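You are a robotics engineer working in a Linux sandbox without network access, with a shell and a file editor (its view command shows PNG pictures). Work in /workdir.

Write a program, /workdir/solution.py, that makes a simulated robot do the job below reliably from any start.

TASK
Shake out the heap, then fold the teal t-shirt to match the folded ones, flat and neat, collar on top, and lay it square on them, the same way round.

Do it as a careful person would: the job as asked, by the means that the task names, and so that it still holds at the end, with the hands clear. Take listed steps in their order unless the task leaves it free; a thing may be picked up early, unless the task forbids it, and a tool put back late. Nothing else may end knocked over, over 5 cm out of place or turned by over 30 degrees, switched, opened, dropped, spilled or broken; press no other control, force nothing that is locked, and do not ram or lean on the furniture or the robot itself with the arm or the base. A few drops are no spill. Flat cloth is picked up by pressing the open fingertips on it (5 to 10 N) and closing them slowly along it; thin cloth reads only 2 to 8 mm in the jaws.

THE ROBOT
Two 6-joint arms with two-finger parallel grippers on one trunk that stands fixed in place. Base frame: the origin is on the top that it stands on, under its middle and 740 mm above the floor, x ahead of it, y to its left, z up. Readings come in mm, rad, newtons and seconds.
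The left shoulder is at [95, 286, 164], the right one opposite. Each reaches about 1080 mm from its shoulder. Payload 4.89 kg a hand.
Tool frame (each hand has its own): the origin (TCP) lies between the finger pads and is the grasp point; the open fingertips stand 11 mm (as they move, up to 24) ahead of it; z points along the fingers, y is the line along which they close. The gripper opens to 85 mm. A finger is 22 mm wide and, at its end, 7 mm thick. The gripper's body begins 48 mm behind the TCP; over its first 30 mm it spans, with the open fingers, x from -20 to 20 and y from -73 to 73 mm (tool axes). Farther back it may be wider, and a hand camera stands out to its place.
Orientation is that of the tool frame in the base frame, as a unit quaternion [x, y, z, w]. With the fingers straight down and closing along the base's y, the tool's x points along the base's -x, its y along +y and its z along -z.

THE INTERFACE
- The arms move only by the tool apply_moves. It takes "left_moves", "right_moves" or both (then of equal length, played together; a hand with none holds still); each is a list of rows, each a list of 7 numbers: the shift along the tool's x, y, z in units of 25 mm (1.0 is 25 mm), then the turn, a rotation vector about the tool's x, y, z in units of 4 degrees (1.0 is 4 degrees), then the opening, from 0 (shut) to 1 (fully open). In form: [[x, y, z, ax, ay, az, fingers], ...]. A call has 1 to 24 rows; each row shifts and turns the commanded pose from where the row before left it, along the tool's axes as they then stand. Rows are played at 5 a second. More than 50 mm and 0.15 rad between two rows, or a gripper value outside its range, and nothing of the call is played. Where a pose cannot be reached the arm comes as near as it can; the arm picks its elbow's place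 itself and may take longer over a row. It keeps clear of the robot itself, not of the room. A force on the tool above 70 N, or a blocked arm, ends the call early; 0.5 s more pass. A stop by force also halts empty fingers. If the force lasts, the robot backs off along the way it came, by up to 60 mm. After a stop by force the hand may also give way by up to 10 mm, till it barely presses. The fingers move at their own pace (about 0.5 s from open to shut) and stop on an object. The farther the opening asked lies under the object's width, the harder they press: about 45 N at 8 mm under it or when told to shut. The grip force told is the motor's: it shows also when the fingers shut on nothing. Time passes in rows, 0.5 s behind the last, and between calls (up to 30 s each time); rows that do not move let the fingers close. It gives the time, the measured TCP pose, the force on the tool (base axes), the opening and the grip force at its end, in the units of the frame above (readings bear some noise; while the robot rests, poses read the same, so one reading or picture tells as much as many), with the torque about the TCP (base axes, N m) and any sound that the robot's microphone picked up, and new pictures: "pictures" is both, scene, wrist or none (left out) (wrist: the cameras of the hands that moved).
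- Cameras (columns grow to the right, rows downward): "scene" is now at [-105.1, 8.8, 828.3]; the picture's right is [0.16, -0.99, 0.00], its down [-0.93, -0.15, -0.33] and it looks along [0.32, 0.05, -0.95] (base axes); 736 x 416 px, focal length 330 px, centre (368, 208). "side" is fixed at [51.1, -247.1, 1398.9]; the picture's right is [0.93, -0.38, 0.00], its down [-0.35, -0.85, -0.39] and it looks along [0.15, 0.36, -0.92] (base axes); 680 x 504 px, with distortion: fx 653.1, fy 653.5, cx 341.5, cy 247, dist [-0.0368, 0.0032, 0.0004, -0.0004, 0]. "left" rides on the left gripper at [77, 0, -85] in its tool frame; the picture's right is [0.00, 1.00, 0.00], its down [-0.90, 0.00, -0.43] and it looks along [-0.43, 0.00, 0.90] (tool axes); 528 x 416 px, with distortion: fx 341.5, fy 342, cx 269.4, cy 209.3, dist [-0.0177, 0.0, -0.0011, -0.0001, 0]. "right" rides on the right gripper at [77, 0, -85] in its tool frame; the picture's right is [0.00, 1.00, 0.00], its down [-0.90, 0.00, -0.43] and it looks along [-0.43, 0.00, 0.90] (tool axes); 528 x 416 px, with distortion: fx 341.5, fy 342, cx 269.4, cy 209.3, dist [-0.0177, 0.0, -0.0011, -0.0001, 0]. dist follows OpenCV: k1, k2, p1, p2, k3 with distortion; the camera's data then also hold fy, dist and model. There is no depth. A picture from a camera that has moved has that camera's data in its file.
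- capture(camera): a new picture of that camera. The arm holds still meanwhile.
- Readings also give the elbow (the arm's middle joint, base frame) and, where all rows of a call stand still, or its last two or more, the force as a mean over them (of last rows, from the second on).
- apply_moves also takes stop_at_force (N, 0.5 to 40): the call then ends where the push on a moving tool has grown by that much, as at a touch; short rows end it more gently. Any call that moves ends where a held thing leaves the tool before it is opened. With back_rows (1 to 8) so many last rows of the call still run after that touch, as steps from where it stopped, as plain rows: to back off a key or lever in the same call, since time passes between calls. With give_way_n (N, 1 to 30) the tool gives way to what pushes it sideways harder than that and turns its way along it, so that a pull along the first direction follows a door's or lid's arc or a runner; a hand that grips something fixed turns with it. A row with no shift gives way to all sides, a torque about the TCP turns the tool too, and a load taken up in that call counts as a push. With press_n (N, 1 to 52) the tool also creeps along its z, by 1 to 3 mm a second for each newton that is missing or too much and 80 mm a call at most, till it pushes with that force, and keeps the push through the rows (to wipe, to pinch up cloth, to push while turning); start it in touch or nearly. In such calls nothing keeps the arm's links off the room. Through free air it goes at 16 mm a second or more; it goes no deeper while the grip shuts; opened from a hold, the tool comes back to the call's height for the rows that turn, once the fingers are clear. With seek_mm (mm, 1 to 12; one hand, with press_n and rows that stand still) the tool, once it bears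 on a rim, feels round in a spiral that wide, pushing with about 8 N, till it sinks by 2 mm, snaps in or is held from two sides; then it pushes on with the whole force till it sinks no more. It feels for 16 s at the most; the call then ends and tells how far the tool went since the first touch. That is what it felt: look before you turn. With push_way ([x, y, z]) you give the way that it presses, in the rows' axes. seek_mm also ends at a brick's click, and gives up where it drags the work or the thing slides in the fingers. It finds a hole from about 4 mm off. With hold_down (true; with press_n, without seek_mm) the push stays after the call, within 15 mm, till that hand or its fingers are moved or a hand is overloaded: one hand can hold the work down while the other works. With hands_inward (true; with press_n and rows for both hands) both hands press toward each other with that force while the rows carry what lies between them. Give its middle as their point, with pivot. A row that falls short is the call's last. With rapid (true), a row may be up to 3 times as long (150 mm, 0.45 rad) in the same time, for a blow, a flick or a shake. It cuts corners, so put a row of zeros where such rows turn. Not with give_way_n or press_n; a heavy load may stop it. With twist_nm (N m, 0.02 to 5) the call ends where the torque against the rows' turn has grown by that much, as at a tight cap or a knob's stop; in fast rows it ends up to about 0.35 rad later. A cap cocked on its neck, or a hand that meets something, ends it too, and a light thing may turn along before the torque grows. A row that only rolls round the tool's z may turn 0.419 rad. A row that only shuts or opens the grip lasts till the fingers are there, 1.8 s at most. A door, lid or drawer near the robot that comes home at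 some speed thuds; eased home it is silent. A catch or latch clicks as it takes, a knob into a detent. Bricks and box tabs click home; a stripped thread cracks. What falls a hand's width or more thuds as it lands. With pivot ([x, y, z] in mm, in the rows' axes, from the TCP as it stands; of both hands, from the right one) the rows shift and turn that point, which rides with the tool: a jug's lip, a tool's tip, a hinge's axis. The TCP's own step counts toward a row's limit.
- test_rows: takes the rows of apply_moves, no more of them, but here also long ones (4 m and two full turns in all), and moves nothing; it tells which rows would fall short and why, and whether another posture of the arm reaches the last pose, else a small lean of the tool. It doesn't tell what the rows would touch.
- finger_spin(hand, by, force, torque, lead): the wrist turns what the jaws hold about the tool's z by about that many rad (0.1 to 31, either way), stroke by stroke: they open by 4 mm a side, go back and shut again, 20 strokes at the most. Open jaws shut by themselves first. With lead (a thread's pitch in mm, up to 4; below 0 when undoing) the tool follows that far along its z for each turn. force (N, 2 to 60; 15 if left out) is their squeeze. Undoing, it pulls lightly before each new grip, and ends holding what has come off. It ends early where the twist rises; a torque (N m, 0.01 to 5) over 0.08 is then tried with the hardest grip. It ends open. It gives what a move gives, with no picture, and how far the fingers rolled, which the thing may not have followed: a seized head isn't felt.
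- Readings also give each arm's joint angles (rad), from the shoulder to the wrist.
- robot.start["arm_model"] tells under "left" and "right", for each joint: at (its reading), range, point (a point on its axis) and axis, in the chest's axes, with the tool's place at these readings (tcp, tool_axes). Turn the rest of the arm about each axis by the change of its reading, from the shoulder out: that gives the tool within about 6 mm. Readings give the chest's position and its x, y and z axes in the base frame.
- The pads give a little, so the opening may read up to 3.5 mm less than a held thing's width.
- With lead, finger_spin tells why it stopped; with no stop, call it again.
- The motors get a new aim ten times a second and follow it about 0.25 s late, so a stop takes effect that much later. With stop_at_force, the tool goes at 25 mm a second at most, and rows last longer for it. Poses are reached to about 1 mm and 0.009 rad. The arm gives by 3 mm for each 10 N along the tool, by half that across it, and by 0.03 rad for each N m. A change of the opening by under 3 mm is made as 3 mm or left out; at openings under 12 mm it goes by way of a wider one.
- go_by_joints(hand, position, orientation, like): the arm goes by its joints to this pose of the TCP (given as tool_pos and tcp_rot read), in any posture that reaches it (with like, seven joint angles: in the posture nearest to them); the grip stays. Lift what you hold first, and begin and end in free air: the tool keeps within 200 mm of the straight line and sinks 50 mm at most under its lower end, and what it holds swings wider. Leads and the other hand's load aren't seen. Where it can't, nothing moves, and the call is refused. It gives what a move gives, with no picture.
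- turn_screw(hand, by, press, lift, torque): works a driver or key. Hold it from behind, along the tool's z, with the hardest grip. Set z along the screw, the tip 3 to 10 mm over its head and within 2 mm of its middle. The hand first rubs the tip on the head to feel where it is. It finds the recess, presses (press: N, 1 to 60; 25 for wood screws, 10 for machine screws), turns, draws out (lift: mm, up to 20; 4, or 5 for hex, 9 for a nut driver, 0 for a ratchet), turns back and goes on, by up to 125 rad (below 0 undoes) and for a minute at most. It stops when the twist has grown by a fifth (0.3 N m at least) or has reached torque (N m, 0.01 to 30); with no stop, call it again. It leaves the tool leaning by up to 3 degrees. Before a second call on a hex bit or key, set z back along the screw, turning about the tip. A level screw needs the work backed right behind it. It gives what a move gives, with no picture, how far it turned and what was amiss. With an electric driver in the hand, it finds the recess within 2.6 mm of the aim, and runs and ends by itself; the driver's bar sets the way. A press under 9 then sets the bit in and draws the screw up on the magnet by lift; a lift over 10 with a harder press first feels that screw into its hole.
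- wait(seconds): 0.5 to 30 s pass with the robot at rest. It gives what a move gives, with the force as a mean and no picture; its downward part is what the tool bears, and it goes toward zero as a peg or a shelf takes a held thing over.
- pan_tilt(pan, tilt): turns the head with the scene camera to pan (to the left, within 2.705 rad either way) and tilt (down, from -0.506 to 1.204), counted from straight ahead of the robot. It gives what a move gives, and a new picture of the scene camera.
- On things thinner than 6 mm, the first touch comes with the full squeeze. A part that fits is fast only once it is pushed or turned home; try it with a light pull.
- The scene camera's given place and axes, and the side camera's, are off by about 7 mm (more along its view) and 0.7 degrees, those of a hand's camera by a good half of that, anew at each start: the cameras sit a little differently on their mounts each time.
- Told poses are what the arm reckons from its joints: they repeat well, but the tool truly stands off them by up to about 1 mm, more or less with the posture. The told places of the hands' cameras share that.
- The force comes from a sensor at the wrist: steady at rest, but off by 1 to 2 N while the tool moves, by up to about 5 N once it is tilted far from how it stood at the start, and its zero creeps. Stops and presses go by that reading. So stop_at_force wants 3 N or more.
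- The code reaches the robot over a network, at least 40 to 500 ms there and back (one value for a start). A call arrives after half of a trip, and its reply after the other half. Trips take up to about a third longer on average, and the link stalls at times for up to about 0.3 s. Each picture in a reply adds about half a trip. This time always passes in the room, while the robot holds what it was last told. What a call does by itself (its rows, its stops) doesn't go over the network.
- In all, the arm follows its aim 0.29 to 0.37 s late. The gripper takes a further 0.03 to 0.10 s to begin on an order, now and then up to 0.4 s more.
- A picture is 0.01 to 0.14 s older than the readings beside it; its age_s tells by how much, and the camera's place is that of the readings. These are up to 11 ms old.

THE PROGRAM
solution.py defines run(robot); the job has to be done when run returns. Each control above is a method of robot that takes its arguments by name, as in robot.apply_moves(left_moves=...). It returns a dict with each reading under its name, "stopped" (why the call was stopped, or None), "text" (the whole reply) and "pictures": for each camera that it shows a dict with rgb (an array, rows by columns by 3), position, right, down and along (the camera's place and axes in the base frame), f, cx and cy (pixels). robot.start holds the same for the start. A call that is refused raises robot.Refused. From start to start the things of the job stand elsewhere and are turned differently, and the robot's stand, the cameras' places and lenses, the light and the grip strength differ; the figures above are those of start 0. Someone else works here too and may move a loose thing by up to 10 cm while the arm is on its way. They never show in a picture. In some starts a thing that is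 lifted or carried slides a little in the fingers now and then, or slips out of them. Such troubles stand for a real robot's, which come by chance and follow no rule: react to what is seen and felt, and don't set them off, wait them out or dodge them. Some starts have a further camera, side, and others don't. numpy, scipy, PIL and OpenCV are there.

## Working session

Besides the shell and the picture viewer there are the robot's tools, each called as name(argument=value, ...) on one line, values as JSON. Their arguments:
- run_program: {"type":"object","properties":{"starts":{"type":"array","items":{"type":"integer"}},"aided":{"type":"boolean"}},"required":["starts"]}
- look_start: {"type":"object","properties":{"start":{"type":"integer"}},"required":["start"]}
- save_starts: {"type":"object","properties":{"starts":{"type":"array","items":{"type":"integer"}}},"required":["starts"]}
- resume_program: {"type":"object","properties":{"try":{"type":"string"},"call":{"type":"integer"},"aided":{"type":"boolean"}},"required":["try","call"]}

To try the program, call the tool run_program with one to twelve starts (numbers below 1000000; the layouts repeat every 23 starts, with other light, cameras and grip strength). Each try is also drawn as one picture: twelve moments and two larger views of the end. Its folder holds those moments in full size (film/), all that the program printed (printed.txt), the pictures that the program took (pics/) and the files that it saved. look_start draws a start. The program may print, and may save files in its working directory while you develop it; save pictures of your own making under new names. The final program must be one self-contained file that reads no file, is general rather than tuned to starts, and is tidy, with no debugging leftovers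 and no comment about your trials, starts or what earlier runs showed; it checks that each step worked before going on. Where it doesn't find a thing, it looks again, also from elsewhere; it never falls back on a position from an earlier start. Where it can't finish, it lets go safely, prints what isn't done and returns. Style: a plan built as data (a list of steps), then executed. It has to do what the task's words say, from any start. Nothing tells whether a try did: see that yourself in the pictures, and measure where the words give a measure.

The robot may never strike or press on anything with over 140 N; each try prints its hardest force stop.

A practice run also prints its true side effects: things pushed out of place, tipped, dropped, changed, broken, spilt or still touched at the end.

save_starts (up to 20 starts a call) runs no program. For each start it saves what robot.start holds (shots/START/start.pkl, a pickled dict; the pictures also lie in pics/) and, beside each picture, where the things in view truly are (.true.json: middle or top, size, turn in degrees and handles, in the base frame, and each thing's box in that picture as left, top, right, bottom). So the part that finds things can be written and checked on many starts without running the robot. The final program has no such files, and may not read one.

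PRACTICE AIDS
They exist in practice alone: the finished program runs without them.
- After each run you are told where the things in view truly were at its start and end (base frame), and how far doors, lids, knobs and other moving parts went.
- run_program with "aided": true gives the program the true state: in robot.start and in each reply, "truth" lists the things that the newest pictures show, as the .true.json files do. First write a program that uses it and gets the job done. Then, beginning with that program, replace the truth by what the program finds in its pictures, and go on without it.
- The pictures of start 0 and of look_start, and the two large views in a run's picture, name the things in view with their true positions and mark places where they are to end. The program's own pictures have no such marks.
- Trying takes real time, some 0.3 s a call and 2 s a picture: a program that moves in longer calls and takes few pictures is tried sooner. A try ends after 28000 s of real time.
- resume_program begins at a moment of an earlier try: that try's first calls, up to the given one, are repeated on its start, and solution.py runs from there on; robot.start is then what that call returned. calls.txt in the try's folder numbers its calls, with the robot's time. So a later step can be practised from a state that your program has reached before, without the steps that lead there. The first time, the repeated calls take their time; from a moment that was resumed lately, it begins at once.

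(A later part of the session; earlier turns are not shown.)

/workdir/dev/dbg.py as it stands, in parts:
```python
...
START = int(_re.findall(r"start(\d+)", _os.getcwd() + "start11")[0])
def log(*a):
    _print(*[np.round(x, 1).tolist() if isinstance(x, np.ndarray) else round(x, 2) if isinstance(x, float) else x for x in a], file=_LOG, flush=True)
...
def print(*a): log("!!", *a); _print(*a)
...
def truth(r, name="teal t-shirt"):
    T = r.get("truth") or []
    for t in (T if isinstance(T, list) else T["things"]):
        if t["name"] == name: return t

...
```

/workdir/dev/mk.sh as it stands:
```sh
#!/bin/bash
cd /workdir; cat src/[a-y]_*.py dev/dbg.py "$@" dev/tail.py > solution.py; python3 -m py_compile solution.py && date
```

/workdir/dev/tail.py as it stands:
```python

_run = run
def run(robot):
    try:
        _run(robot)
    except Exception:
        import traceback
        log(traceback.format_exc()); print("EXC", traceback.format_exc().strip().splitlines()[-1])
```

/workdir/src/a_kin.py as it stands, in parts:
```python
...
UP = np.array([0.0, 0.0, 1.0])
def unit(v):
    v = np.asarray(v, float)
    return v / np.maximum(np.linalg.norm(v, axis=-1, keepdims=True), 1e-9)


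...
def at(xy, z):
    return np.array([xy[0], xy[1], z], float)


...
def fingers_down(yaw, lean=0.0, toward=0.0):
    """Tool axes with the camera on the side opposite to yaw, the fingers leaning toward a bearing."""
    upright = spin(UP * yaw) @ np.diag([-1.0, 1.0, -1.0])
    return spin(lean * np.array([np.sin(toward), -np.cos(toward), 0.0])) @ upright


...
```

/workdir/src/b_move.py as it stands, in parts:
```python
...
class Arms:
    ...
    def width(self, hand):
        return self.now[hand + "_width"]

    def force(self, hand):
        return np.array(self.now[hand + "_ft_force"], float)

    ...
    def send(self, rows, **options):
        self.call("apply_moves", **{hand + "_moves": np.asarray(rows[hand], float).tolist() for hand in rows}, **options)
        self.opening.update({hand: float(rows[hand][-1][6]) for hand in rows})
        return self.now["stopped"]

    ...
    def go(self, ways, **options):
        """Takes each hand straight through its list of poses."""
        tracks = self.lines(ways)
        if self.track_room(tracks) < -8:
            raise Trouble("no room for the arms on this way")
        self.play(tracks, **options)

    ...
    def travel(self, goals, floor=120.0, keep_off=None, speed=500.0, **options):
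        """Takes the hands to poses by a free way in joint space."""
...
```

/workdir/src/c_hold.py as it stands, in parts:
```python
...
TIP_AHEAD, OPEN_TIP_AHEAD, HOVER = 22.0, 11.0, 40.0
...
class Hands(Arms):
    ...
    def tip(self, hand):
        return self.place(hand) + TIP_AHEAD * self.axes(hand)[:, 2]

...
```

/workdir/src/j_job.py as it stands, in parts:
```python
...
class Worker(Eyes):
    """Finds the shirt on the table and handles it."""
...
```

View /workdir/dev/b.png

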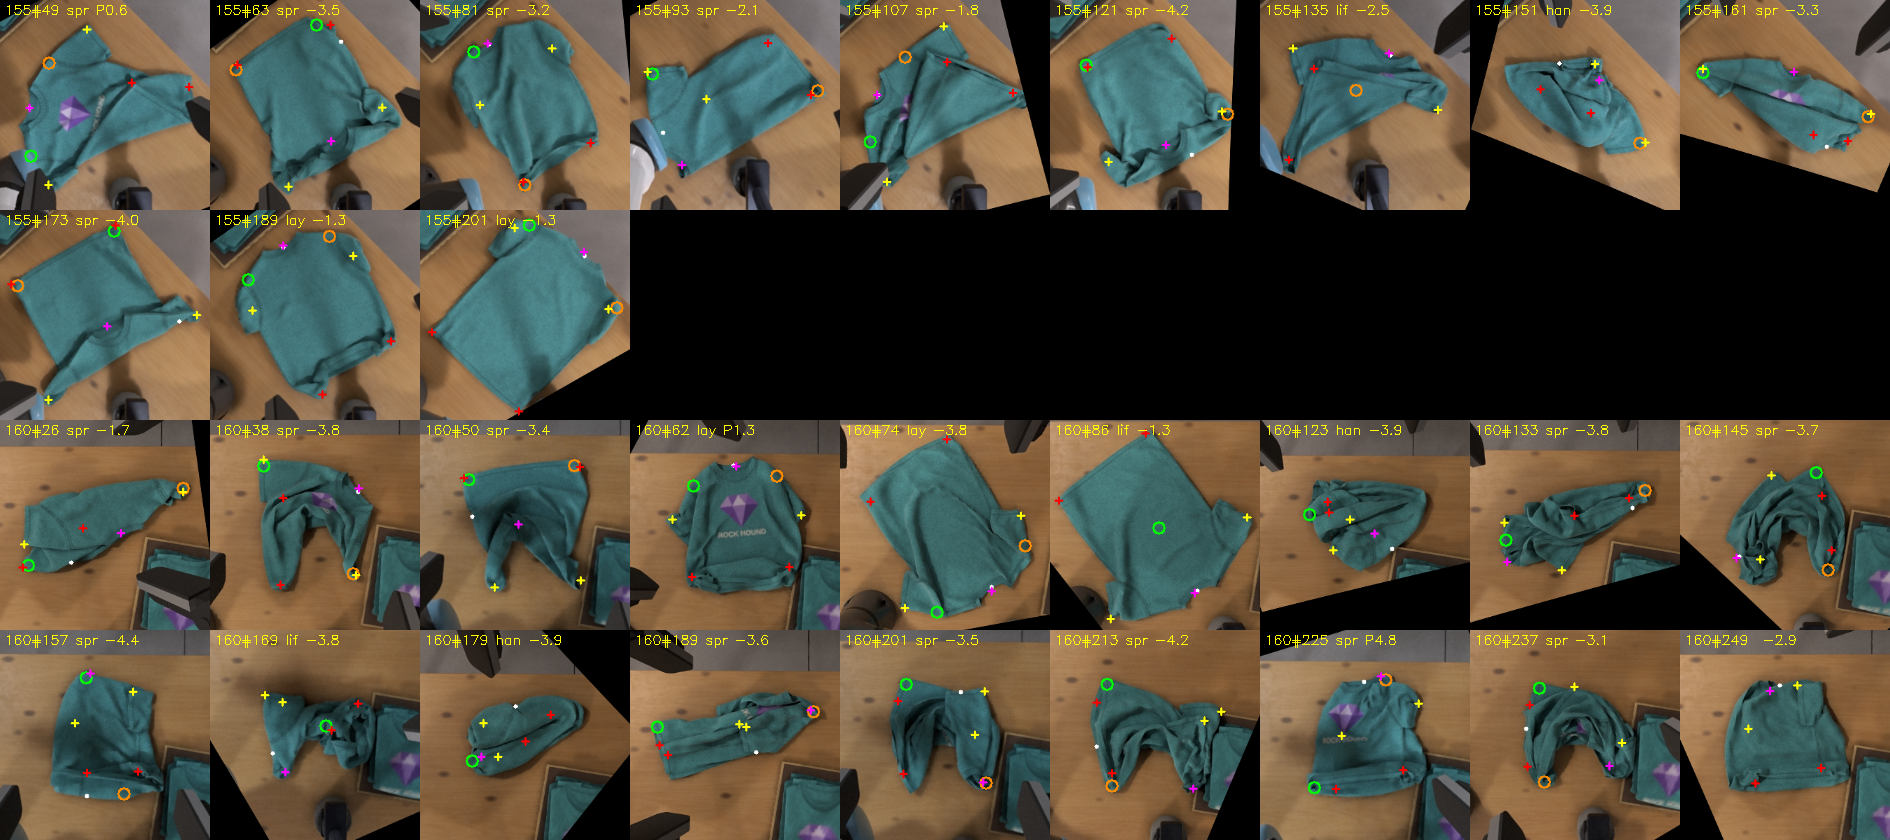

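View /workdir/dev/a.png

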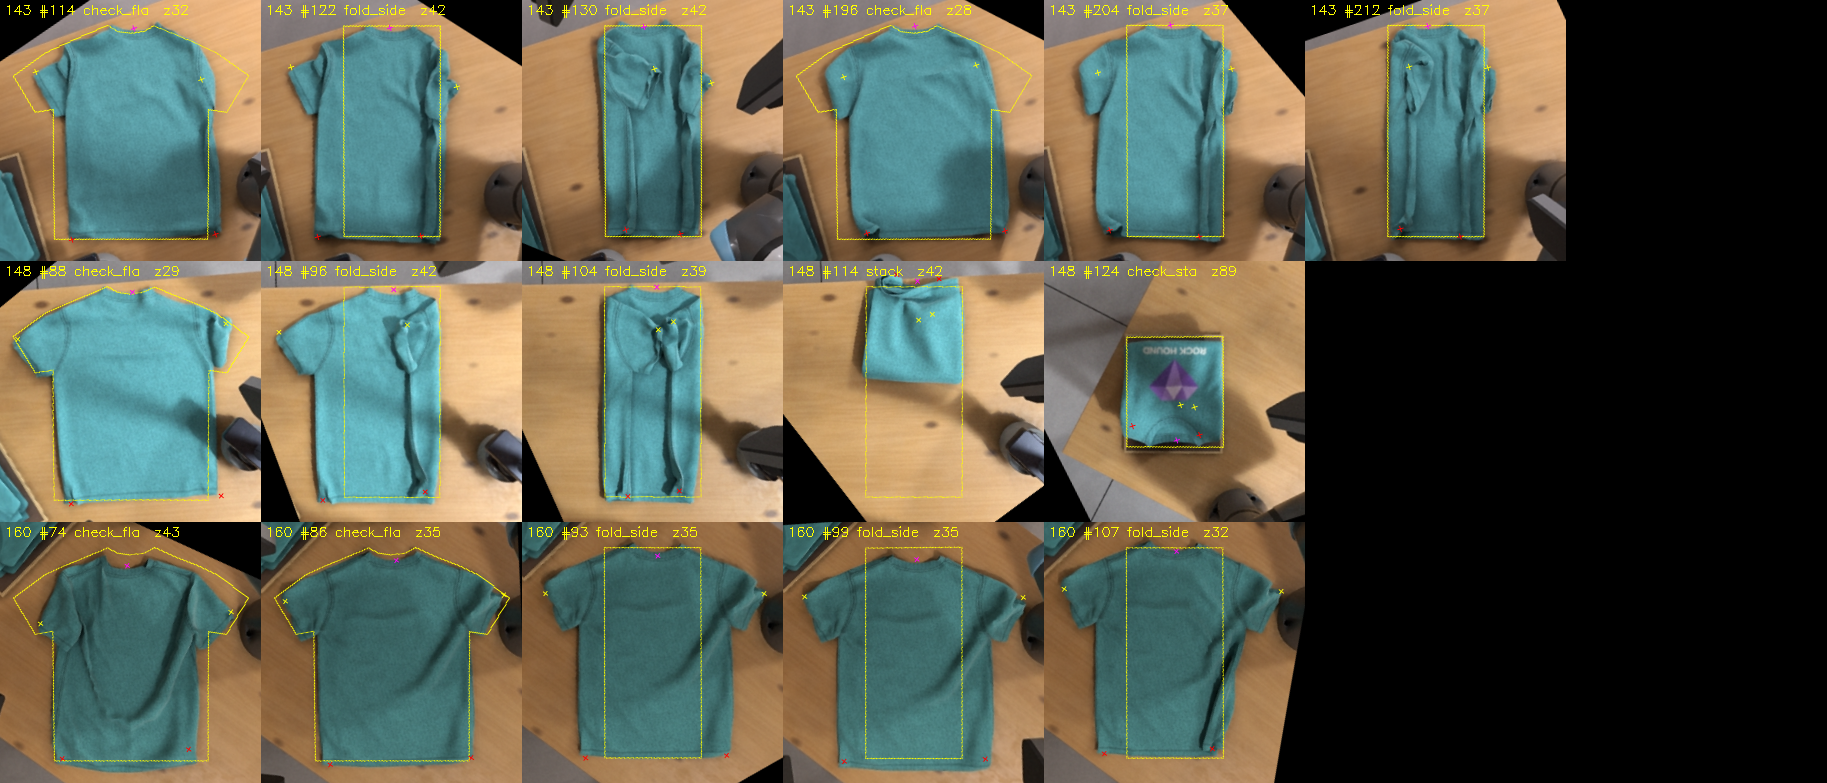

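```bash
cd /workdir; cat > /tmp/q40.py <<'EOF'
import re,glob,collections,numpy as np
T=collections.defaultdict(list); sq=[]
for d in sorted(glob.glob('/workdir/runs/023_*')):
    pt=pr=pc=0; prev=''
    for l in open(d+'/log.txt'):
        m=re.match(r'#(\d+) t=([\d.]+) real=(\d+) cpu=(\d+) (\w*) (\S*)(.*)',l)
        if not m: continue
        t,r,c=float(m[2]),int(m[3]),int(m[4]); k=m[5]+' '+'<'.join(m[6].split('<')[:2])+(' STOP' if 'STOP' in l else '')
        T[k].append((t-pt,r-pr,c-pc))
        if m[6].startswith('squeeze'): sq.append((t-pt,r-pr,re.findall(r'\| (\w) \[(-?\d+), (-?\d+), (-?\d+)\] F\[.*?, .*?, (.*?)\] w([\d.]+)',prev),re.findall(r'\| (\w) \[(-?\d+), (-?\d+), (-?\d+)\] F\[.*?, .*?, (.*?)\] w([\d.]+)',l)))
        pt,pr,pc=t,r,c; prev=l
tot=np.sum([np.sum(v,0) for v in T.values()],0); print(tot)
for k,v in sorted(T.items(),key=lambda kv:-np.sum(kv[1],0)[1])[:22]:
    v=np.array(v); print(f'{k:40s} n={len(v):4d} sim {v[:,0].mean():5.1f} real {v[:,1].mean():5.1f} cpu {v[:,2].mean():4.1f} share sim {v[:,0].sum()/tot[0]:.3f} real {v[:,1].sum()/tot[1]:.3f}')
print(np.histogram([s[0] for s in sq],bins=np.arange(2,12,0.5)))
for s in sq[:60]: print('%.1f %3d'%s[:2],[(h,z,f) for h,x,y,z,f,w in s[2]],'->',[(h,z,f,w) for h,x,y,z,f,w in s[3]])
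EOF
python3 /tmp/q40.py; grep -n -B3 -A3 "SHORT\|fell short" runs/023_start160/log.txt | cut -c1-330 | head -50
```

```text
[ 7937.1 58051.    925. ]
 squeeze<pinch                           n= 195 sim   7.0 real  76.3 cpu  0.0 share sim 0.172 real 0.256
 put<lay                                 n= 282 sim   2.7 real  26.0 cpu  0.0 share sim 0.098 real 0.126
 hang<spread_once                        n= 131 sim   3.4 real  38.4 cpu  0.0 share sim 0.057 real 0.087
 shake<hang                              n= 141 sim   3.4 real  31.1 cpu  0.0 share sim 0.061 real 0.076
 travel<look                             n= 280 sim   4.1 real  11.8 cpu  1.7 share sim 0.143 real 0.057
 hang<spread_once STOP                   n= 131 sim   2.9 real  24.4 cpu  0.0 share sim 0.047 real 0.055
 lay<spread_once                         n= 129 sim   2.7 real  22.2 cpu  0.4 share sim 0.045 real 0.049
 grip<put                                n= 205 sim   1.4 real  12.8 cpu  0.0 share sim 0.035 real 0.045
 put<lay_line                            n= 108 sim   2.4 real  22.1 cpu  0.0 share sim 0.033 real 0.041
 travel<approach                         n= 227 sim   4.7 real   9.2 cpu  1.4 share sim 0.135 real 0.036
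 shake<lay_line                          n=  54 sim   3.3 real  30.8 cpu  0.1 share sim 0.023 real 0.029
 grip<lift_heap                          n=  47 sim   2.9 real  31.5 cpu  0.1 share sim 0.017 real 0.025
 approach<pinch                          n= 197 sim   1.1 real   6.8 cpu  0.0 share sim 0.028 real 0.023
 lay_line<lift_heap                      n=  28 sim   2.6 real  30.6 cpu  0.0 share sim 0.009 real 0.015
 lay_line<hang_by_tip                    n=  27 sim   2.6 real  31.7 cpu  0.0 share sim 0.009 real 0.015
 push<move_board                         n=  60 sim   3.6 real   7.7 cpu  0.0 share sim 0.027 real 0.008
 take<spread_once                        n=  14 sim   3.7 real  32.8 cpu  0.1 share sim 0.007 real 0.008
 put<fold                                n=  18 sim   2.3 real  24.2 cpu  0.1 share sim 0.005 real 0.007
 hang<lay_flat                           n=  12 sim   3.0 real  32.6 cpu  0.0 share sim 0.005 real 0.007
 lay<lay_flat                            n=  12 sim   2.7 real  25.1 cpu  0.2 share sim 0.004 real 0.005
 squeeze<lift_heap                       n=   4 sim   7.1 real  63.8 cpu  0.2 share sim 0.004 real 0.004
 approach<lift_heap                      n=  29 sim   1.1 real   8.3 cpu  0.0 share sim 0.004 real 0.004
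(array([ 1,  3, 17, 15,  3,  0,  0,  0,  0,  1, 26, 84, 38,  6,  2,  0,  0,
        0,  0]), array([ 2. ,  2.5,  3. ,  3.5,  4. ,  4.5,  5. ,  5.5,  6. ,  6.5,  7. ,
        7.5,  8. ,  8.5,  9. ,  9.5, 10. , 10.5, 11. , 11.5]))
7.8  78 [('r', '4', '3.2')] -> [('r', '6', '8.9', '4.1')]
7.8  89 [('l', '4', '3.4'), ('r', '6', '4.4')] -> [('l', '5', '7.2', '4.3'), ('r', '8', '6.9', '3.2')]
3.1  25 [('l', '7', '0.7')] -> [('l', '8', '8.7', '3.5')]
3.5  26 [('r', '4', '0.5')] -> [('r', '4', '7.0', '3.5')]
7.9  85 [('l', '3', '0.5'), ('r', '4', '0.3')] -> [('l', '4', '5.7', '3.2'), ('r', '4', '3.0', '3.2')]
7.2 102 [('l', '4', '0.4'), ('r', '6', '2.6')] -> [('l', '4', '7.2', '4.9'), ('r', '7', '6.8', '3.5')]
8.4 109 [('l', '5', '4.7'), ('r', '3', '0.7')] -> [('l', '6', '6.8', '6.1'), ('r', '4', '7.7', '2.9')]
7.8  87 [('l', '3', '0.1'), ('r', '6', '6.6')] -> [('l', '4', '7.0', '3.5'), ('r', '8', '7.2', '3.5')]
7.8 100 [('l', '3', '0.3'), ('r', '9', '15.2')] -> [('l', '4', '7.5', '3.5'), ('r', '14', '7.5', '7.2')]
2.4  25 [('r', '9', '16.6')] -> [('r', '12', '4.7', '0.0')]
7.8  80 [('r', '8', '14.8')] -> [('r', '10', '7.1', '2.0')]
7.3 111 [('l', '3', '2.1'), ('r', '6', '9.8')] -> [('l', '4', '6.7', '3.5'), ('r', '8', '7.2', '6.1')]
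3.1  46 [('l', '3', '1.0'), ('r', '8', '14.3')] -> [('l', '4', '5.5', '3.2'), ('r', '11', '7.1', '4.9')]
12.3 123 [('l', '3', '0.6'), ('r', '6', '8.7')] -> [('l', '4', '7.6', '2.9'), ('r', '8', '6.7', '2.9')]
7.4  44 [('r', '4', '0.6')] -> [('r', '5', '6.9', '2.9')]
3.3  28 [('l', '3', '0.9'), ('r', '9', '4.4')] -> [('l', '4', '6.5', '3.5'), ('r', '10', '8.3', '3.2')]
7.5  57 [('l', '3', '1.7'), ('r', '4', '4.0')] -> [('l', '4', '7.1', '3.5'), ('r', '6', '6.2', '3.5')]
7.3  47 [('r', '3', '2.6')] -> [('r', '5', '5.9', '3.2')]
7.2  54 [('l', '4', '0.6')] -> [('l', '4', '6.1', '4.3')]
7.5  47 [('l', '4', '0.0'), ('r', '3', '0.1')] -> [('l', '4', '7.4', '2.9'), ('r', '4', '6.8', '3.5')]
3.1  28 [('l', '3', '1.0'), ('r', '9', '12.1')] -> [('l', '4', '7.4', '4.1'), ('r', '11', '10.0', '4.9')]
7.5  61 [('l', '7', '12.2'), ('r', '3', '0.5')] -> [('l', '10', '8.8', '6.7'), ('r', '4', '5.9', '3.5')]
7.8  53 [('l', '4', '0.3'), ('r', '7', '3.5')] -> [('l', '4', '6.4', '4.1'), ('r', '8', '9.4', '4.1')]
2.7  33 [('r', '3', '0.7')] -> [('r', '5', '7.3', '3.2')]
7.5  70 [('l', '3', '0.5'), ('r', '4', '4.2')] -> [('l', '4', '14.8', '2.8'), ('r', '6', '6.9', '4.4')]
7.7  55 [('l', '10', '0.3'), ('r', '7', '0.1')] -> [('l', '11', '8.8', '3.9'), ('r', '9', '7.9', '3.7')]
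7.7  78 [('l', '3', '1.6')] -> [('l', '4', '7.1', '3.9')]
7.2  79 [('r', '4', '1.3')] -> [('r', '5', '7.2', '4.8')]
7.5  87 [('l', '3', '2.1'), ('r', '3', '1.3')] -> [('l', '5', '7.2', '4.4'), ('r', '5', '6.5', '3.9')]
7.2  49 [('l', '3', '0.8'), ('r', '4', '0.2')] -> [('l', '4', '7.8', '3.9'), ('r', '4', '5.2', '4.8')]
8.7  96 [('l', '3', '0.8'), ('r', '3', '1.4')] -> [('l', '4', '9.2', '3.9'), ('r', '5', '4.7', '4.4')]
7.9  81 [('l', '3', '1.0'), ('r', '3', '0.6')] -> [('l', '4', '6.2', '4.4'), ('r', '5', '3.3', '4.8')]
7.8  64 [('l', '4', '1.3'), ('r', '3', '1.2')] -> [('l', '6', '7.2', '4.4'), ('r', '4', '7.2', '3.9')]
7.7  93 [('l', '4', '6.8'), ('r', '3', '-0.7')] -> [('l', '7', '6.5', '6.4'), ('r', '4', '6.9', '2.8')]
7.5  87 [('l', '3', '1.6'), ('r', '5', '0.7')] -> [('l', '5', '4.5', '3.9'), ('r', '6', '7.5', '6.0')]
7.5  64 [('r', '10', '-0.7')] -> [('r', '4', '5.8', '3.9')]
7.6  92 [('r', '5', '5.6')] -> [('r', '7', '7.4', '4.8')]
7.7  80 [('l', '5', '4.7'), ('r', '4', '-0.2')] -> [('l', '6', '6.9', '3.9'), ('r', '5', '4.6', '4.4')]
7.5  90 [('l', '8', '9.2'), ('r', '3', '0.9')] -> [('l', '9', '6.3', '4.4'), ('r', '5', '7.3', '3.9')]
7.9  69 [('l', '4', '2.8'), ('r', '3', '0.3')] -> [('l', '6', '3.4', '4.8'), ('r', '5', '4.9', '5.3')]
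7.3  54 [('l', '4', '3.5'), ('r', '3', '-0.4')] -> [('l', '6', '7.1', '2.3'), ('r', '4', '7.9', '4.4')]
12.3 122 [('l', '3', '1.7'), ('r', '7', '10.8')] -> [('l', '4', '5.7', '4.4'), ('r', '11', '6.0', '6.4')]
7.3  60 [('l', '7', '8.7'), ('r', '4', '3.6')] -> [('l', '8', '7.2', '4.8'), ('r', '6', '7.3', '5.3')]
3.9  34 [('l', '6', '10.5'), ('r', '6', '9.0')] -> [('l', '7', '7.1', '3.9'), ('r', '8', '7.7', '4.8')]
3.6  39 [('r', '5', '7.2')] -> [('r', '7', '6.5', '2.4')]
8.0  84 [('l', '4', '5.0'), ('r', '3', '2.4')] -> [('l', '6', '6.8', '4.4'), ('r', '5', '7.9', '2.4')]
8.0  94 [('l', '3', '2.4'), ('r', '4', '4.0')] -> [('l', '5', '5.1', '3.1'), ('r', '6', '6.1', '4.8')]
8.1 104 [('l', '8', '4.5'), ('r', '3', '1.9')] -> [('l', '9', '8.0', '3.1'), ('r', '5', '7.0', '4.8')]
8.0 113 [('l', '4', '1.2'), ('r', '5', '7.2')] -> [('l', '5', '3.5', '4.4'), ('r', '7', '6.3', '6.5')]
8.1 105 [('l', '4', '3.0'), ('r', '6', '6.2')] -> [('l', '5', '6.5', '2.4'), ('r', '8', '7.2', '6.1')]
7.8  78 [('l', '7', '7.5'), ('r', '4', '1.3')] -> [('l', '9', '7.5', '4.8'), ('r', '5', '6.8', '4.4')]
7.6  65 [('l', '3', '2.2'), ('r', '4', '0.6')] -> [('l', '5', '4.0', '4.4'), ('r', '5', '5.2', '4.4')]
8.2  72 [('r', '10', '0.2')] -> [('r', '5', '6.9', '5.1')]
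8.0  72 [('r', '3', '2.0')] -> [('r', '4', '8.4', '4.8')]
8.6  91 [('l', '3', '1.4'), ('r', '6', '1.6')] -> [('l', '5', '4.2', '4.1'), ('r', '7', '4.3', '4.4')]
8.0  92 [('l', '4', '1.5'), ('r', '5', '5.2')] -> [('l', '5', '4.2', '2.4'), ('r', '7', '7.5', '5.1')]
7.4  62 [('r', '4', '1.4')] -> [('r', '6', '7.7', '4.4')]
7.6  84 [('l', '4', '3.5')] -> [('l', '5', '6.8', '6.5')]
8.2  75 [('l', '4', '1.4'), ('r', '4', '0.8')] -> [('l', '5', '6.1', '2.4'), ('r', '5', '6.9', '4.1')]
7.4  54 [('r', '7', '-0.1')] -> [('r', '9', '7.7', '4.1')]
126-#86 t=257.2 real=2127 cpu=53 left look<see<check_flat
127-     truth [[383.0, 467.0, 2.0], [576.0, 219.0, 2.0], [336.0, -70.0, 4.0], [46.0, 319.0, 9.0]] neck [120.0, 79.0, 2.0] open 0.93 top 35.0
128-     flatness [4.398, 3.53, 3.967, 0.027, 239.954]
129:#87 t=261.5 real=2134 cpu=55  travel<approach<pinch<fold<fold_side | l [69, 289, 59] F[0.3, -0.5, -0.8] w42.4 | r [230, -769, 308] F[-0.2, 0.2, -0.2] w84.8 SHORT left hand (row 8: the arm would meet the robot's body; short by 17.0 mm and 0.052 rad) Q [1.31, -0.44, 2.64, 1.77, 2.0, 2.35] [-1.47, -0.3, 1.87, 1.56, 1.57, -0.57]
130:#88 t=262.6 real=2135 cpu=55  travel<approach<pinch<fold<fold_side | l [65, 296, 52] F[0.1, -1.1, -0.2] w42.4 | r [230, -771, 308] F[-0.3, 0.1, 0.2] w84.8 SHORT left hand (row 1: the arm would meet the robot's body; short by 6.0 mm and 0.017 rad) Q [1.32, -0.44, 2.66, 1.78, 1.99, 2.4] [-1.47, -0.3, 1.87, 1.57, 1.57, -0.57]
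131:#89 t=263.7 real=2136 cpu=55  approach<pinch<fold<fold_side | l [65, 297, 48] F[0.9, -1.6, 0.1] w42.4 SHORT left hand (row 1: the arm would meet the robot's body; short by 40.0 mm and 0.017 rad) Q [1.32, -0.43, 2.66, 1.8, 1.99, 2.4] [-1.47, -0.3, 1.87, 1.57, 1.57, -0.57]
132:!! fold the right side in: an arm fell short
133-#90 t=264.8 real=2137 cpu=55  grip<let_go | l [65, 297, 48] F[1.1, -1.4, 0.2] w42.4
134:#91 t=265.8 real=2138 cpu=55  shift<let_go | l [65, 297, 52] F[0.4, -1.0, -0.2] w42.4 SHORT left hand (row 1: the arm would meet the robot's body; short by 30.0 mm and 0.0 rad) Q [1.32, -0.44, 2.66, 1.78, 1.99, 2.4] [-1.47, -0.3, 1.87, 1.57, 1.57, -0.57]
135-#92 t=269.0 real=2143 cpu=55  travel<look<see<fold_side | l [342, 105, 548] F[-0.3, -1.5, -1.2] w85.2 | r [501, -469, 279] F[-0.1, 0.7, 0.4] w84.8
136-#93 t=269.0 real=2144 cpu=55 left look<see<fold_side
137-     truth [[383.0, 467.0, 2.0], [576.0, 219.0, 2.0], [336.0, -70.0, 4.0], [46.0, 319.0, 9.0]] neck [120.0, 79.0, 2.0] open 0.93 top 35.0
138-#94 t=273.7 real=2153 cpu=57  travel<approach<pinch<fold<fold_side | l [53, 297, 51] F[0.6, -0.7, 0.1] w42.0 | r [230, -770, 308] F[0.3, 0.5, 0.3] w84.8
139:#95 t=274.7 real=2154 cpu=57  approach<pinch<fold<fold_side | l [53, 297, 51] F[0.7, -1.2, 0.0] w42.0 SHORT left hand (row 1: the arm would meet the robot's body; short by 43.0 mm and 0.017 rad) Q [1.37, -0.42, 2.65, 1.77, 1.97, 2.45] [-1.47, -0.3, 1.87, 1.56, 1.57, -0.57]
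140:!! fold the right side in: an arm fell short
141-#96 t=275.8 real=2156 cpu=57  grip<let_go | l [53, 297, 51] F[0.7, -0.8, -0.4] w42.0
142:#97 t=276.9 real=2158 cpu=57  shift<let_go | l [53, 297, 55] F[0.7, -0.7, -0.2] w42.0 SHORT left hand (row 1: the arm would meet the robot's body; short by 29.0 mm and 0.0 rad) Q [1.37, -0.44, 2.64, 1.75, 1.97, 2.45] [-1.47, -0.3, 1.87, 1.56, 1.57, -0.57]
143-#98 t=279.3 real=2162 cpu=57  travel<look<see<fold_side | l [237, 131, 518] F[-0.1, 0.0, -2.2] w84.8 | r [500, -471, 278] F[-0.3, 0.5, 0.3] w84.8
144-#99 t=279.3 real=2164 cpu=57 left look<see<fold_side
145-     truth [[383.0, 467.0, 2.0], [576.0, 219.0, 2.0], [336.0, -70.0, 4.0], [46.0, 319.0, 9.0]] neck [120.0, 79.0, 2.0] open 0.93 top 35.0
```

```bash
cd /workdir; cat > dev/x1.py <<'EOF'
def run(robot):
    w = Worker(robot); hand = "right"; spot = np.array([330.0, -330.0])
    axes = fingers_down(0.0)
    down = (at(spot, 1.5) - TIP_AHEAD * axes[:, 2], axes)
    w.travel({hand: (down[0] + 30 * UP, axes)}, opening={hand: 42 / 85})
    widths = np.linspace(42, 12.5, 5) / 85
    Z = [0] * 6
    kinds = {"A": ([Z + [widths[0]]] + [Z + [x] for x in widths] + [Z + [0]], {}),
             "B": ([Z + [x] for x in widths[1:]] + [Z + [0]], {}),
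             "C": ([[0.01 * (-1) ** i, 0, 0, 0, 0, 0, x] for i, x in enumerate([widths[0], *widths, 0])], {}),
             "D": ([Z + [widths[0]]], {}),
             "E": ([Z + [widths[0]]] + [Z + [x] for x in widths], {}),
             "F": ([Z + [x] for x in (widths[0], 31 / 85, 20 / 85)] + [Z + [0]], {})}
    for rep in range(3):
        for k, (rows, opt) in kinds.items():
            w.go({hand: [(down[0] + 6 * UP, axes)]}, opening={hand: 42 / 85}, rest=2)
            w.go({hand: [down]})
            t, f0 = w.now["clock"], w.force(hand)[2]
            w.send({hand: rows}, press_n=7.0, **opt)
            log("RES", k, "dt %.1f" % (w.now["clock"] - t), f0, w.force(hand)[2], w.tip(hand)[2], w.width(hand))
            if rep == 0: log(w.now["text"][:600])
EOF
dev/mk.sh dev/x1.py
```

```text
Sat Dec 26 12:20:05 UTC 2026
```

run_program(starts=[14])

```text
start 14: the program ran to its end; ended at 85 s after 55 calls; force stops 1, the hardest at 70 N; side effects: none; picture: runs/024_start14/film.png
truly, at the start (base frame, mm): teal t-shirt middle [288.0, -47.0, 30.0], its own corners (two of the hem, then the upper outer ends) [[209.0, -37.0, 2.0], [281.0, -77.0, 5.0], [287.0, -134.0, 1.0], [222.0, 34.0, 1.0]], the middle of its top edge [390.0, -59.0, 9.0], 18% lying open; folded teal t-shirt middle [311.0, 369.0, 40.0], turned 66.0 degrees; folded teal t-shirt middle [301.0, 365.0, 19.0], turned 64.0 degrees; shirt display board middle [305.0, 369.0, 5.0], turned 65.0 degrees
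truly, at the end (base frame, mm): teal t-shirt middle [288.0, -47.0, 30.0], its own corners (two of the hem, then the upper outer ends) [[209.0, -37.0, 2.0], [281.0, -77.0, 5.0], [287.0, -134.0, 1.0], [222.0, 34.0, 1.0]], the middle of its top edge [390.0, -59.0, 9.0], 18% lying open; folded teal t-shirt middle [311.0, 369.0, 40.0], turned 66.0 degrees; folded teal t-shirt middle [301.0, 365.0, 19.0], turned 64.0 degrees; shirt display board middle [305.0, 369.0, 5.0], turned 65.0 degrees
```

```bash
cd /workdir; grep -v "^#" runs/024_start14/log.txt | cut -c1-400 | grep -v "^left\|^right\|^clock\|^chest\|^head" | head -60
```

```text
RES A dt 2.7 0.6 0.3 2.5 0.0
RES B dt 3.4 0.5 6.8 2.0 0.0
RES C dt 2.5 0.8 7.7 1.9 0.0
RES D dt 0.9 0.8 5.4 0.3 42.3
RES E dt 2.7 -0.4 7.0 2.5 11.9
RES F dt 2.3 -0.5 6.6 2.1 0.0
RES A dt 1.7 -0.4 0.0 1.4 34.8
RES B dt 2.0 0.0 6.8 2.1 0.0
RES C dt 2.3 0.4 5.6 1.9 0.0
RES D dt 1.0 0.1 4.0 0.5 41.5
RES E dt 2.0 -0.4 -0.2 2.6 12.5
RES F dt 3.4 0.1 6.5 2.0 0.0
RES A dt 1.6 0.7 0.1 1.5 34.8
RES B dt 3.0 0.2 7.3 2.3 0.0
RES C dt 3.6 0.3 6.1 1.9 0.0
RES D dt 1.0 -0.1 2.5 0.7 42.0
RES E dt 3.0 0.5 7.2 2.3 12.5
RES F dt 2.4 0.4 6.5 2.1 0.0
```

```bash
cd /workdir; cat > dev/x1.py <<'EOF'
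def run(robot):
    w = Worker(robot); hand = "right"; t = truth(robot.start)
    mid = np.array(t["middle"][:2]) if "middle" in t else np.array([288.0, -47.0])
    spots = [np.array(c[:2]) + 14 * unit(mid - c[:2]) for c in t["own_corners"] if c[2] < 3]
    axes = fingers_down(0.0)
    widths = np.linspace(42, 12.5, 5) / 85
    Z = [0] * 6
    kinds = {"A": [[Z + [widths[0]]] + [Z + [x] for x in widths] + [Z + [0]]],
             "C": [[[0.02 * (-1) ** i, 0, 0, 0, 0, 0, x] for i, x in enumerate([widths[0], *widths, 0])]],
             "E": [[Z + [widths[0]]] + [Z + [x] for x in widths], [Z + [0]]],
             "F": [[Z + [x] for x in (widths[0], 31 / 85, 20 / 85)] + [Z + [0]]],
             "G": [[Z + [widths[0]], Z + [0]]],
             "H": [[Z + [widths[0]]] + [Z + [x] for x in widths] + [[0.02, 0, 0, 0, 0, 0, 0]]]}
    names = list(kinds); names = names[START % 6:] + names[:START % 6]
    for i, k in enumerate(names):
        down = (at(spots[i % len(spots)], 3.0) - TIP_AHEAD * axes[:, 2], axes)
        w.go({hand: [(down[0] + 60 * UP, axes), down]}, opening={hand: 42 / 85})
        t0, f0, ts = w.now["clock"], w.force(hand)[2], []
        for j, rows in enumerate(kinds[k]):
            w.send({hand: rows}, **({} if j else {"press_n": 7.0})); ts.append(round(w.now["clock"] - t0, 1))
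        log("RES", k, ts, f0, w.force(hand)[2], w.tip(hand)[2], w.width(hand))
        log("TXT", w.now["text"][:300].replace("\n", " / "))
        w.go({hand: [(down[0] + 60 * UP, axes)]}, opening={hand: 42 / 85})
EOF
dev/mk.sh dev/x1.py
```

```text
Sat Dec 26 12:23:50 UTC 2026
```

run_program(starts=[14,37,60,83], aided=true)

```text
start 14: the program ran to its end; ended at 45 s after 19 calls; force stops 0; side effects: none; picture: runs/025_start14/film.png
truly, at the start (base frame, mm): teal t-shirt middle [288.0, -47.0, 30.0], its own corners (two of the hem, then the upper outer ends) [[209.0, -37.0, 2.0], [281.0, -77.0, 5.0], [287.0, -134.0, 1.0], [222.0, 34.0, 1.0]], the middle of its top edge [390.0, -59.0, 9.0], 18% lying open; folded teal t-shirt middle [311.0, 369.0, 40.0], turned 66.0 degrees; folded teal t-shirt middle [301.0, 365.0, 19.0], turned 64.0 degrees; shirt display board middle [305.0, 369.0, 5.0], turned 65.0 degrees
truly, at the end (base frame, mm): teal t-shirt middle [287.0, -45.0, 22.0], its own corners (two of the hem, then the upper outer ends) [[201.0, -36.0, 2.0], [275.0, -75.0, 2.0], [290.0, -131.0, 1.0], [221.0, 57.0, 6.0]], the middle of its top edge [397.0, -47.0, 9.0], 20% lying open; folded teal t-shirt middle [301.0, 365.0, 19.0], turned 64.0 degrees; folded teal t-shirt middle [311.0, 369.0, 40.0], turned 66.0 degrees; shirt display board middle [305.0, 369.0, 5.0], turned 65.0 degrees

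start 37: the program ran to its end; ended at 47 s after 19 calls; force stops 0; side effects: none; picture: runs/025_start37/film.png
truly, at the start (base frame, mm): teal t-shirt middle [288.0, -47.0, 30.0], its own corners (two of the hem, then the upper outer ends) [[209.0, -37.0, 2.0], [281.0, -77.0, 5.0], [287.0, -134.0, 1.0], [222.0, 34.0, 1.0]], the middle of its top edge [390.0, -59.0, 9.0], 18% lying open; folded teal t-shirt middle [311.0, 369.0, 40.0], turned 66.0 degrees; folded teal t-shirt middle [301.0, 365.0, 19.0], turned 64.0 degrees; shirt display board middle [305.0, 369.0, 5.0], turned 65.0 degrees
truly, at the end (base frame, mm): teal t-shirt middle [291.0, -50.0, 24.0], its own corners (two of the hem, then the upper outer ends) [[207.0, -40.0, 2.0], [283.0, -80.0, 3.0], [292.0, -134.0, 1.0], [220.0, 34.0, 1.0]], the middle of its top edge [399.0, -54.0, 9.0], 19% lying open; folded teal t-shirt middle [301.0, 365.0, 19.0], turned 64.0 degrees; folded teal t-shirt middle [311.0, 369.0, 40.0], turned 66.0 degrees; shirt display board middle [305.0, 369.0, 5.0], turned 65.0 degrees

start 60: the program ran to its end; ended at 54 s after 19 calls; force stops 0; side effects: none; picture: runs/025_start60/film.png
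truly, at the start (base frame, mm): teal t-shirt middle [288.0, -47.0, 30.0], its own corners (two of the hem, then the upper outer ends) [[209.0, -37.0, 2.0], [281.0, -77.0, 5.0], [287.0, -134.0, 1.0], [222.0, 34.0, 1.0]], the middle of its top edge [390.0, -59.0, 9.0], 18% lying open; folded teal t-shirt middle [311.0, 369.0, 40.0], turned 66.0 degrees; folded teal t-shirt middle [301.0, 365.0, 19.0], turned 64.0 degrees; shirt display board middle [305.0, 369.0, 5.0], turned 65.0 degrees
truly, at the end (base frame, mm): teal t-shirt middle [290.0, -48.0, 23.0], its own corners (two of the hem, then the upper outer ends) [[207.0, -31.0, 2.0], [284.0, -74.0, 3.0], [291.0, -129.0, 1.0], [222.0, 38.0, 1.0]], the middle of its top edge [399.0, -48.0, 9.0], 20% lying open; folded teal t-shirt middle [301.0, 365.0, 19.0], turned 64.0 degrees; folded teal t-shirt middle [311.0, 369.0, 40.0], turned 66.0 degrees; shirt display board middle [305.0, 369.0, 5.0], turned 65.0 degrees

start 83: the program ran to its end; ended at 61 s after 19 calls; force stops 0; side effects: none; picture: runs/025_start83/film.png
truly, at the start (base frame, mm): teal t-shirt middle [288.0, -47.0, 30.0], its own corners (two of the hem, then the upper outer ends) [[209.0, -37.0, 2.0], [281.0, -77.0, 5.0], [287.0, -134.0, 1.0], [222.0, 34.0, 1.0]], the middle of its top edge [390.0, -59.0, 9.0], 18% lying open; folded teal t-shirt middle [311.0, 369.0, 40.0], turned 66.0 degrees; folded teal t-shirt middle [301.0, 365.0, 19.0], turned 64.0 degrees; shirt display board middle [305.0, 369.0, 5.0], turned 65.0 degrees
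truly, at the end (base frame, mm): teal t-shirt middle [282.0, -41.0, 22.0], its own corners (two of the hem, then the upper outer ends) [[203.0, -30.0, 2.0], [270.0, -75.0, 2.0], [292.0, -132.0, 1.0], [224.0, 48.0, 1.0]], the middle of its top edge [398.0, -51.0, 9.0], 20% lying open; folded teal t-shirt middle [301.0, 365.0, 19.0], turned 64.0 degrees; folded teal t-shirt middle [311.0, 369.0, 40.0], turned 66.0 degrees; shirt display board middle [305.0, 369.0, 5.0], turned 65.0 degrees
```

```bash
cd /workdir; cat runs/025_start*/log.txt | grep RES | sort; grep -h TXT runs/025_start14/log.txt | cut -c1-260
```

```text
RES A [3.2] 16.5 7.0 11.6 6.1
RES A [7.3] 1.4 7.2 4.8 6.5
RES A [7.3] 16.1 7.3 14.4 6.5
RES A [7.4] 18.2 6.8 12.8 4.4
RES C [3.0] 9.0 7.3 7.8 4.3
RES C [3.1] 15.8 9.0 13.9 8.0
RES C [3.8] 18.8 7.4 12.9 4.3
RES C [7.5] 18.5 6.6 12.6 5.2
RES E [1.9, 3.1] 16.4 9.8 14.2 7.5
RES E [2.3, 8.3] 16.1 10.9 14.7 6.4
RES E [3.0, 4.2] 17.7 8.1 13.1 6.8
RES E [3.1, 4.7] 2.2 6.3 5.8 4.3
RES F [2.3] 23.2 7.5 13.6 8.4
RES F [2.9] 15.5 8.2 12.0 8.8
RES F [3.1] 10.4 7.3 9.5 3.2
RES F [3.3] 2.4 7.6 5.9 4.4
RES G [2.3] 13.7 7.9 11.4 8.0
RES G [6.0] 15.0 6.7 11.8 6.8
RES G [6.0] 7.8 6.7 8.5 4.9
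RES G [6.2] 11.8 6.4 9.3 6.4
RES H [6.9] 17.1 6.5 13.5 7.5
RES H [7.3] 16.6 7.2 12.2 7.2
RES H [7.4] 16.2 6.5 15.5 7.5
RES H [7.9] 1.7 7.8 4.9 6.0
TXT clock: 6.3 / left_tool_pos: [567.2, 223.5, 262.1] / left_tcp_rot: [0.0, 1.0, 0.0, 0.0] / left_ft_force: [0.1, 0.1, -0.2] / left_mean force: [-0.01, 0.02, 0.01] / left_torque: [-0.02, 0.0, 0.0] / left_width: 85.3 / left_grip_force: 0.1 / left_joint angles: 
TXT clock: 12.0 / left_tool_pos: [567.2, 223.5, 262.1] / left_tcp_rot: [0.0, 1.0, 0.0, 0.0] / left_ft_force: [0.0, 0.1, -0.1] / left_mean force: [-0.2, 0.1, -0.1] / left_torque: [-0.02, -0.01, 0.01] / left_width: 85.3 / left_grip_force: 0.1 / left_joint angles
TXT clock: 21.7 / left_tool_pos: [567.2, 223.5, 262.1] / left_tcp_rot: [0.0, 1.0, 0.0, 0.0] / left_ft_force: [-0.2, 0.2, 0.0] / left_mean force: [-0.21, 0.11, -0.08] / left_torque: [-0.02, -0.04, -0.01] / left_width: 85.3 / left_grip_force: 0.1 / left_joint an
TXT clock: 31.3 / left_tool_pos: [567.1, 223.4, 262.1] / left_tcp_rot: [0.0, 1.0, 0.0, 0.0] / left_ft_force: [-0.3, 0.2, 0.2] / left_torque: [-0.02, -0.05, 0.01] / left_width: 85.3 / left_grip_force: 0.1 / left_joint angles: [0.12, 0.103, 0.0, 1.681, 1.784, 1.
TXT clock: 37.9 / left_tool_pos: [567.1, 223.4, 262.1] / left_tcp_rot: [0.0, 1.0, 0.0, 0.0] / left_ft_force: [-0.2, 0.4, 0.0] / left_mean force: [-0.25, 0.29, 0.14] / left_torque: [-0.05, -0.04, 0.0] / left_width: 85.3 / left_grip_force: 0.0 / left_joint angle
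TXT clock: 43.8 / left_tool_pos: [567.1, 223.4, 262.1] / left_tcp_rot: [0.0, 1.0, 0.0, 0.0] / left_ft_force: [-0.3, 0.1, 0.1] / left_torque: [-0.01, -0.04, 0.0] / left_width: 85.3 / left_grip_force: 0.0 / left_joint angles: [0.12, 0.103, 0.0, 1.681, 1.784, 1.5
```

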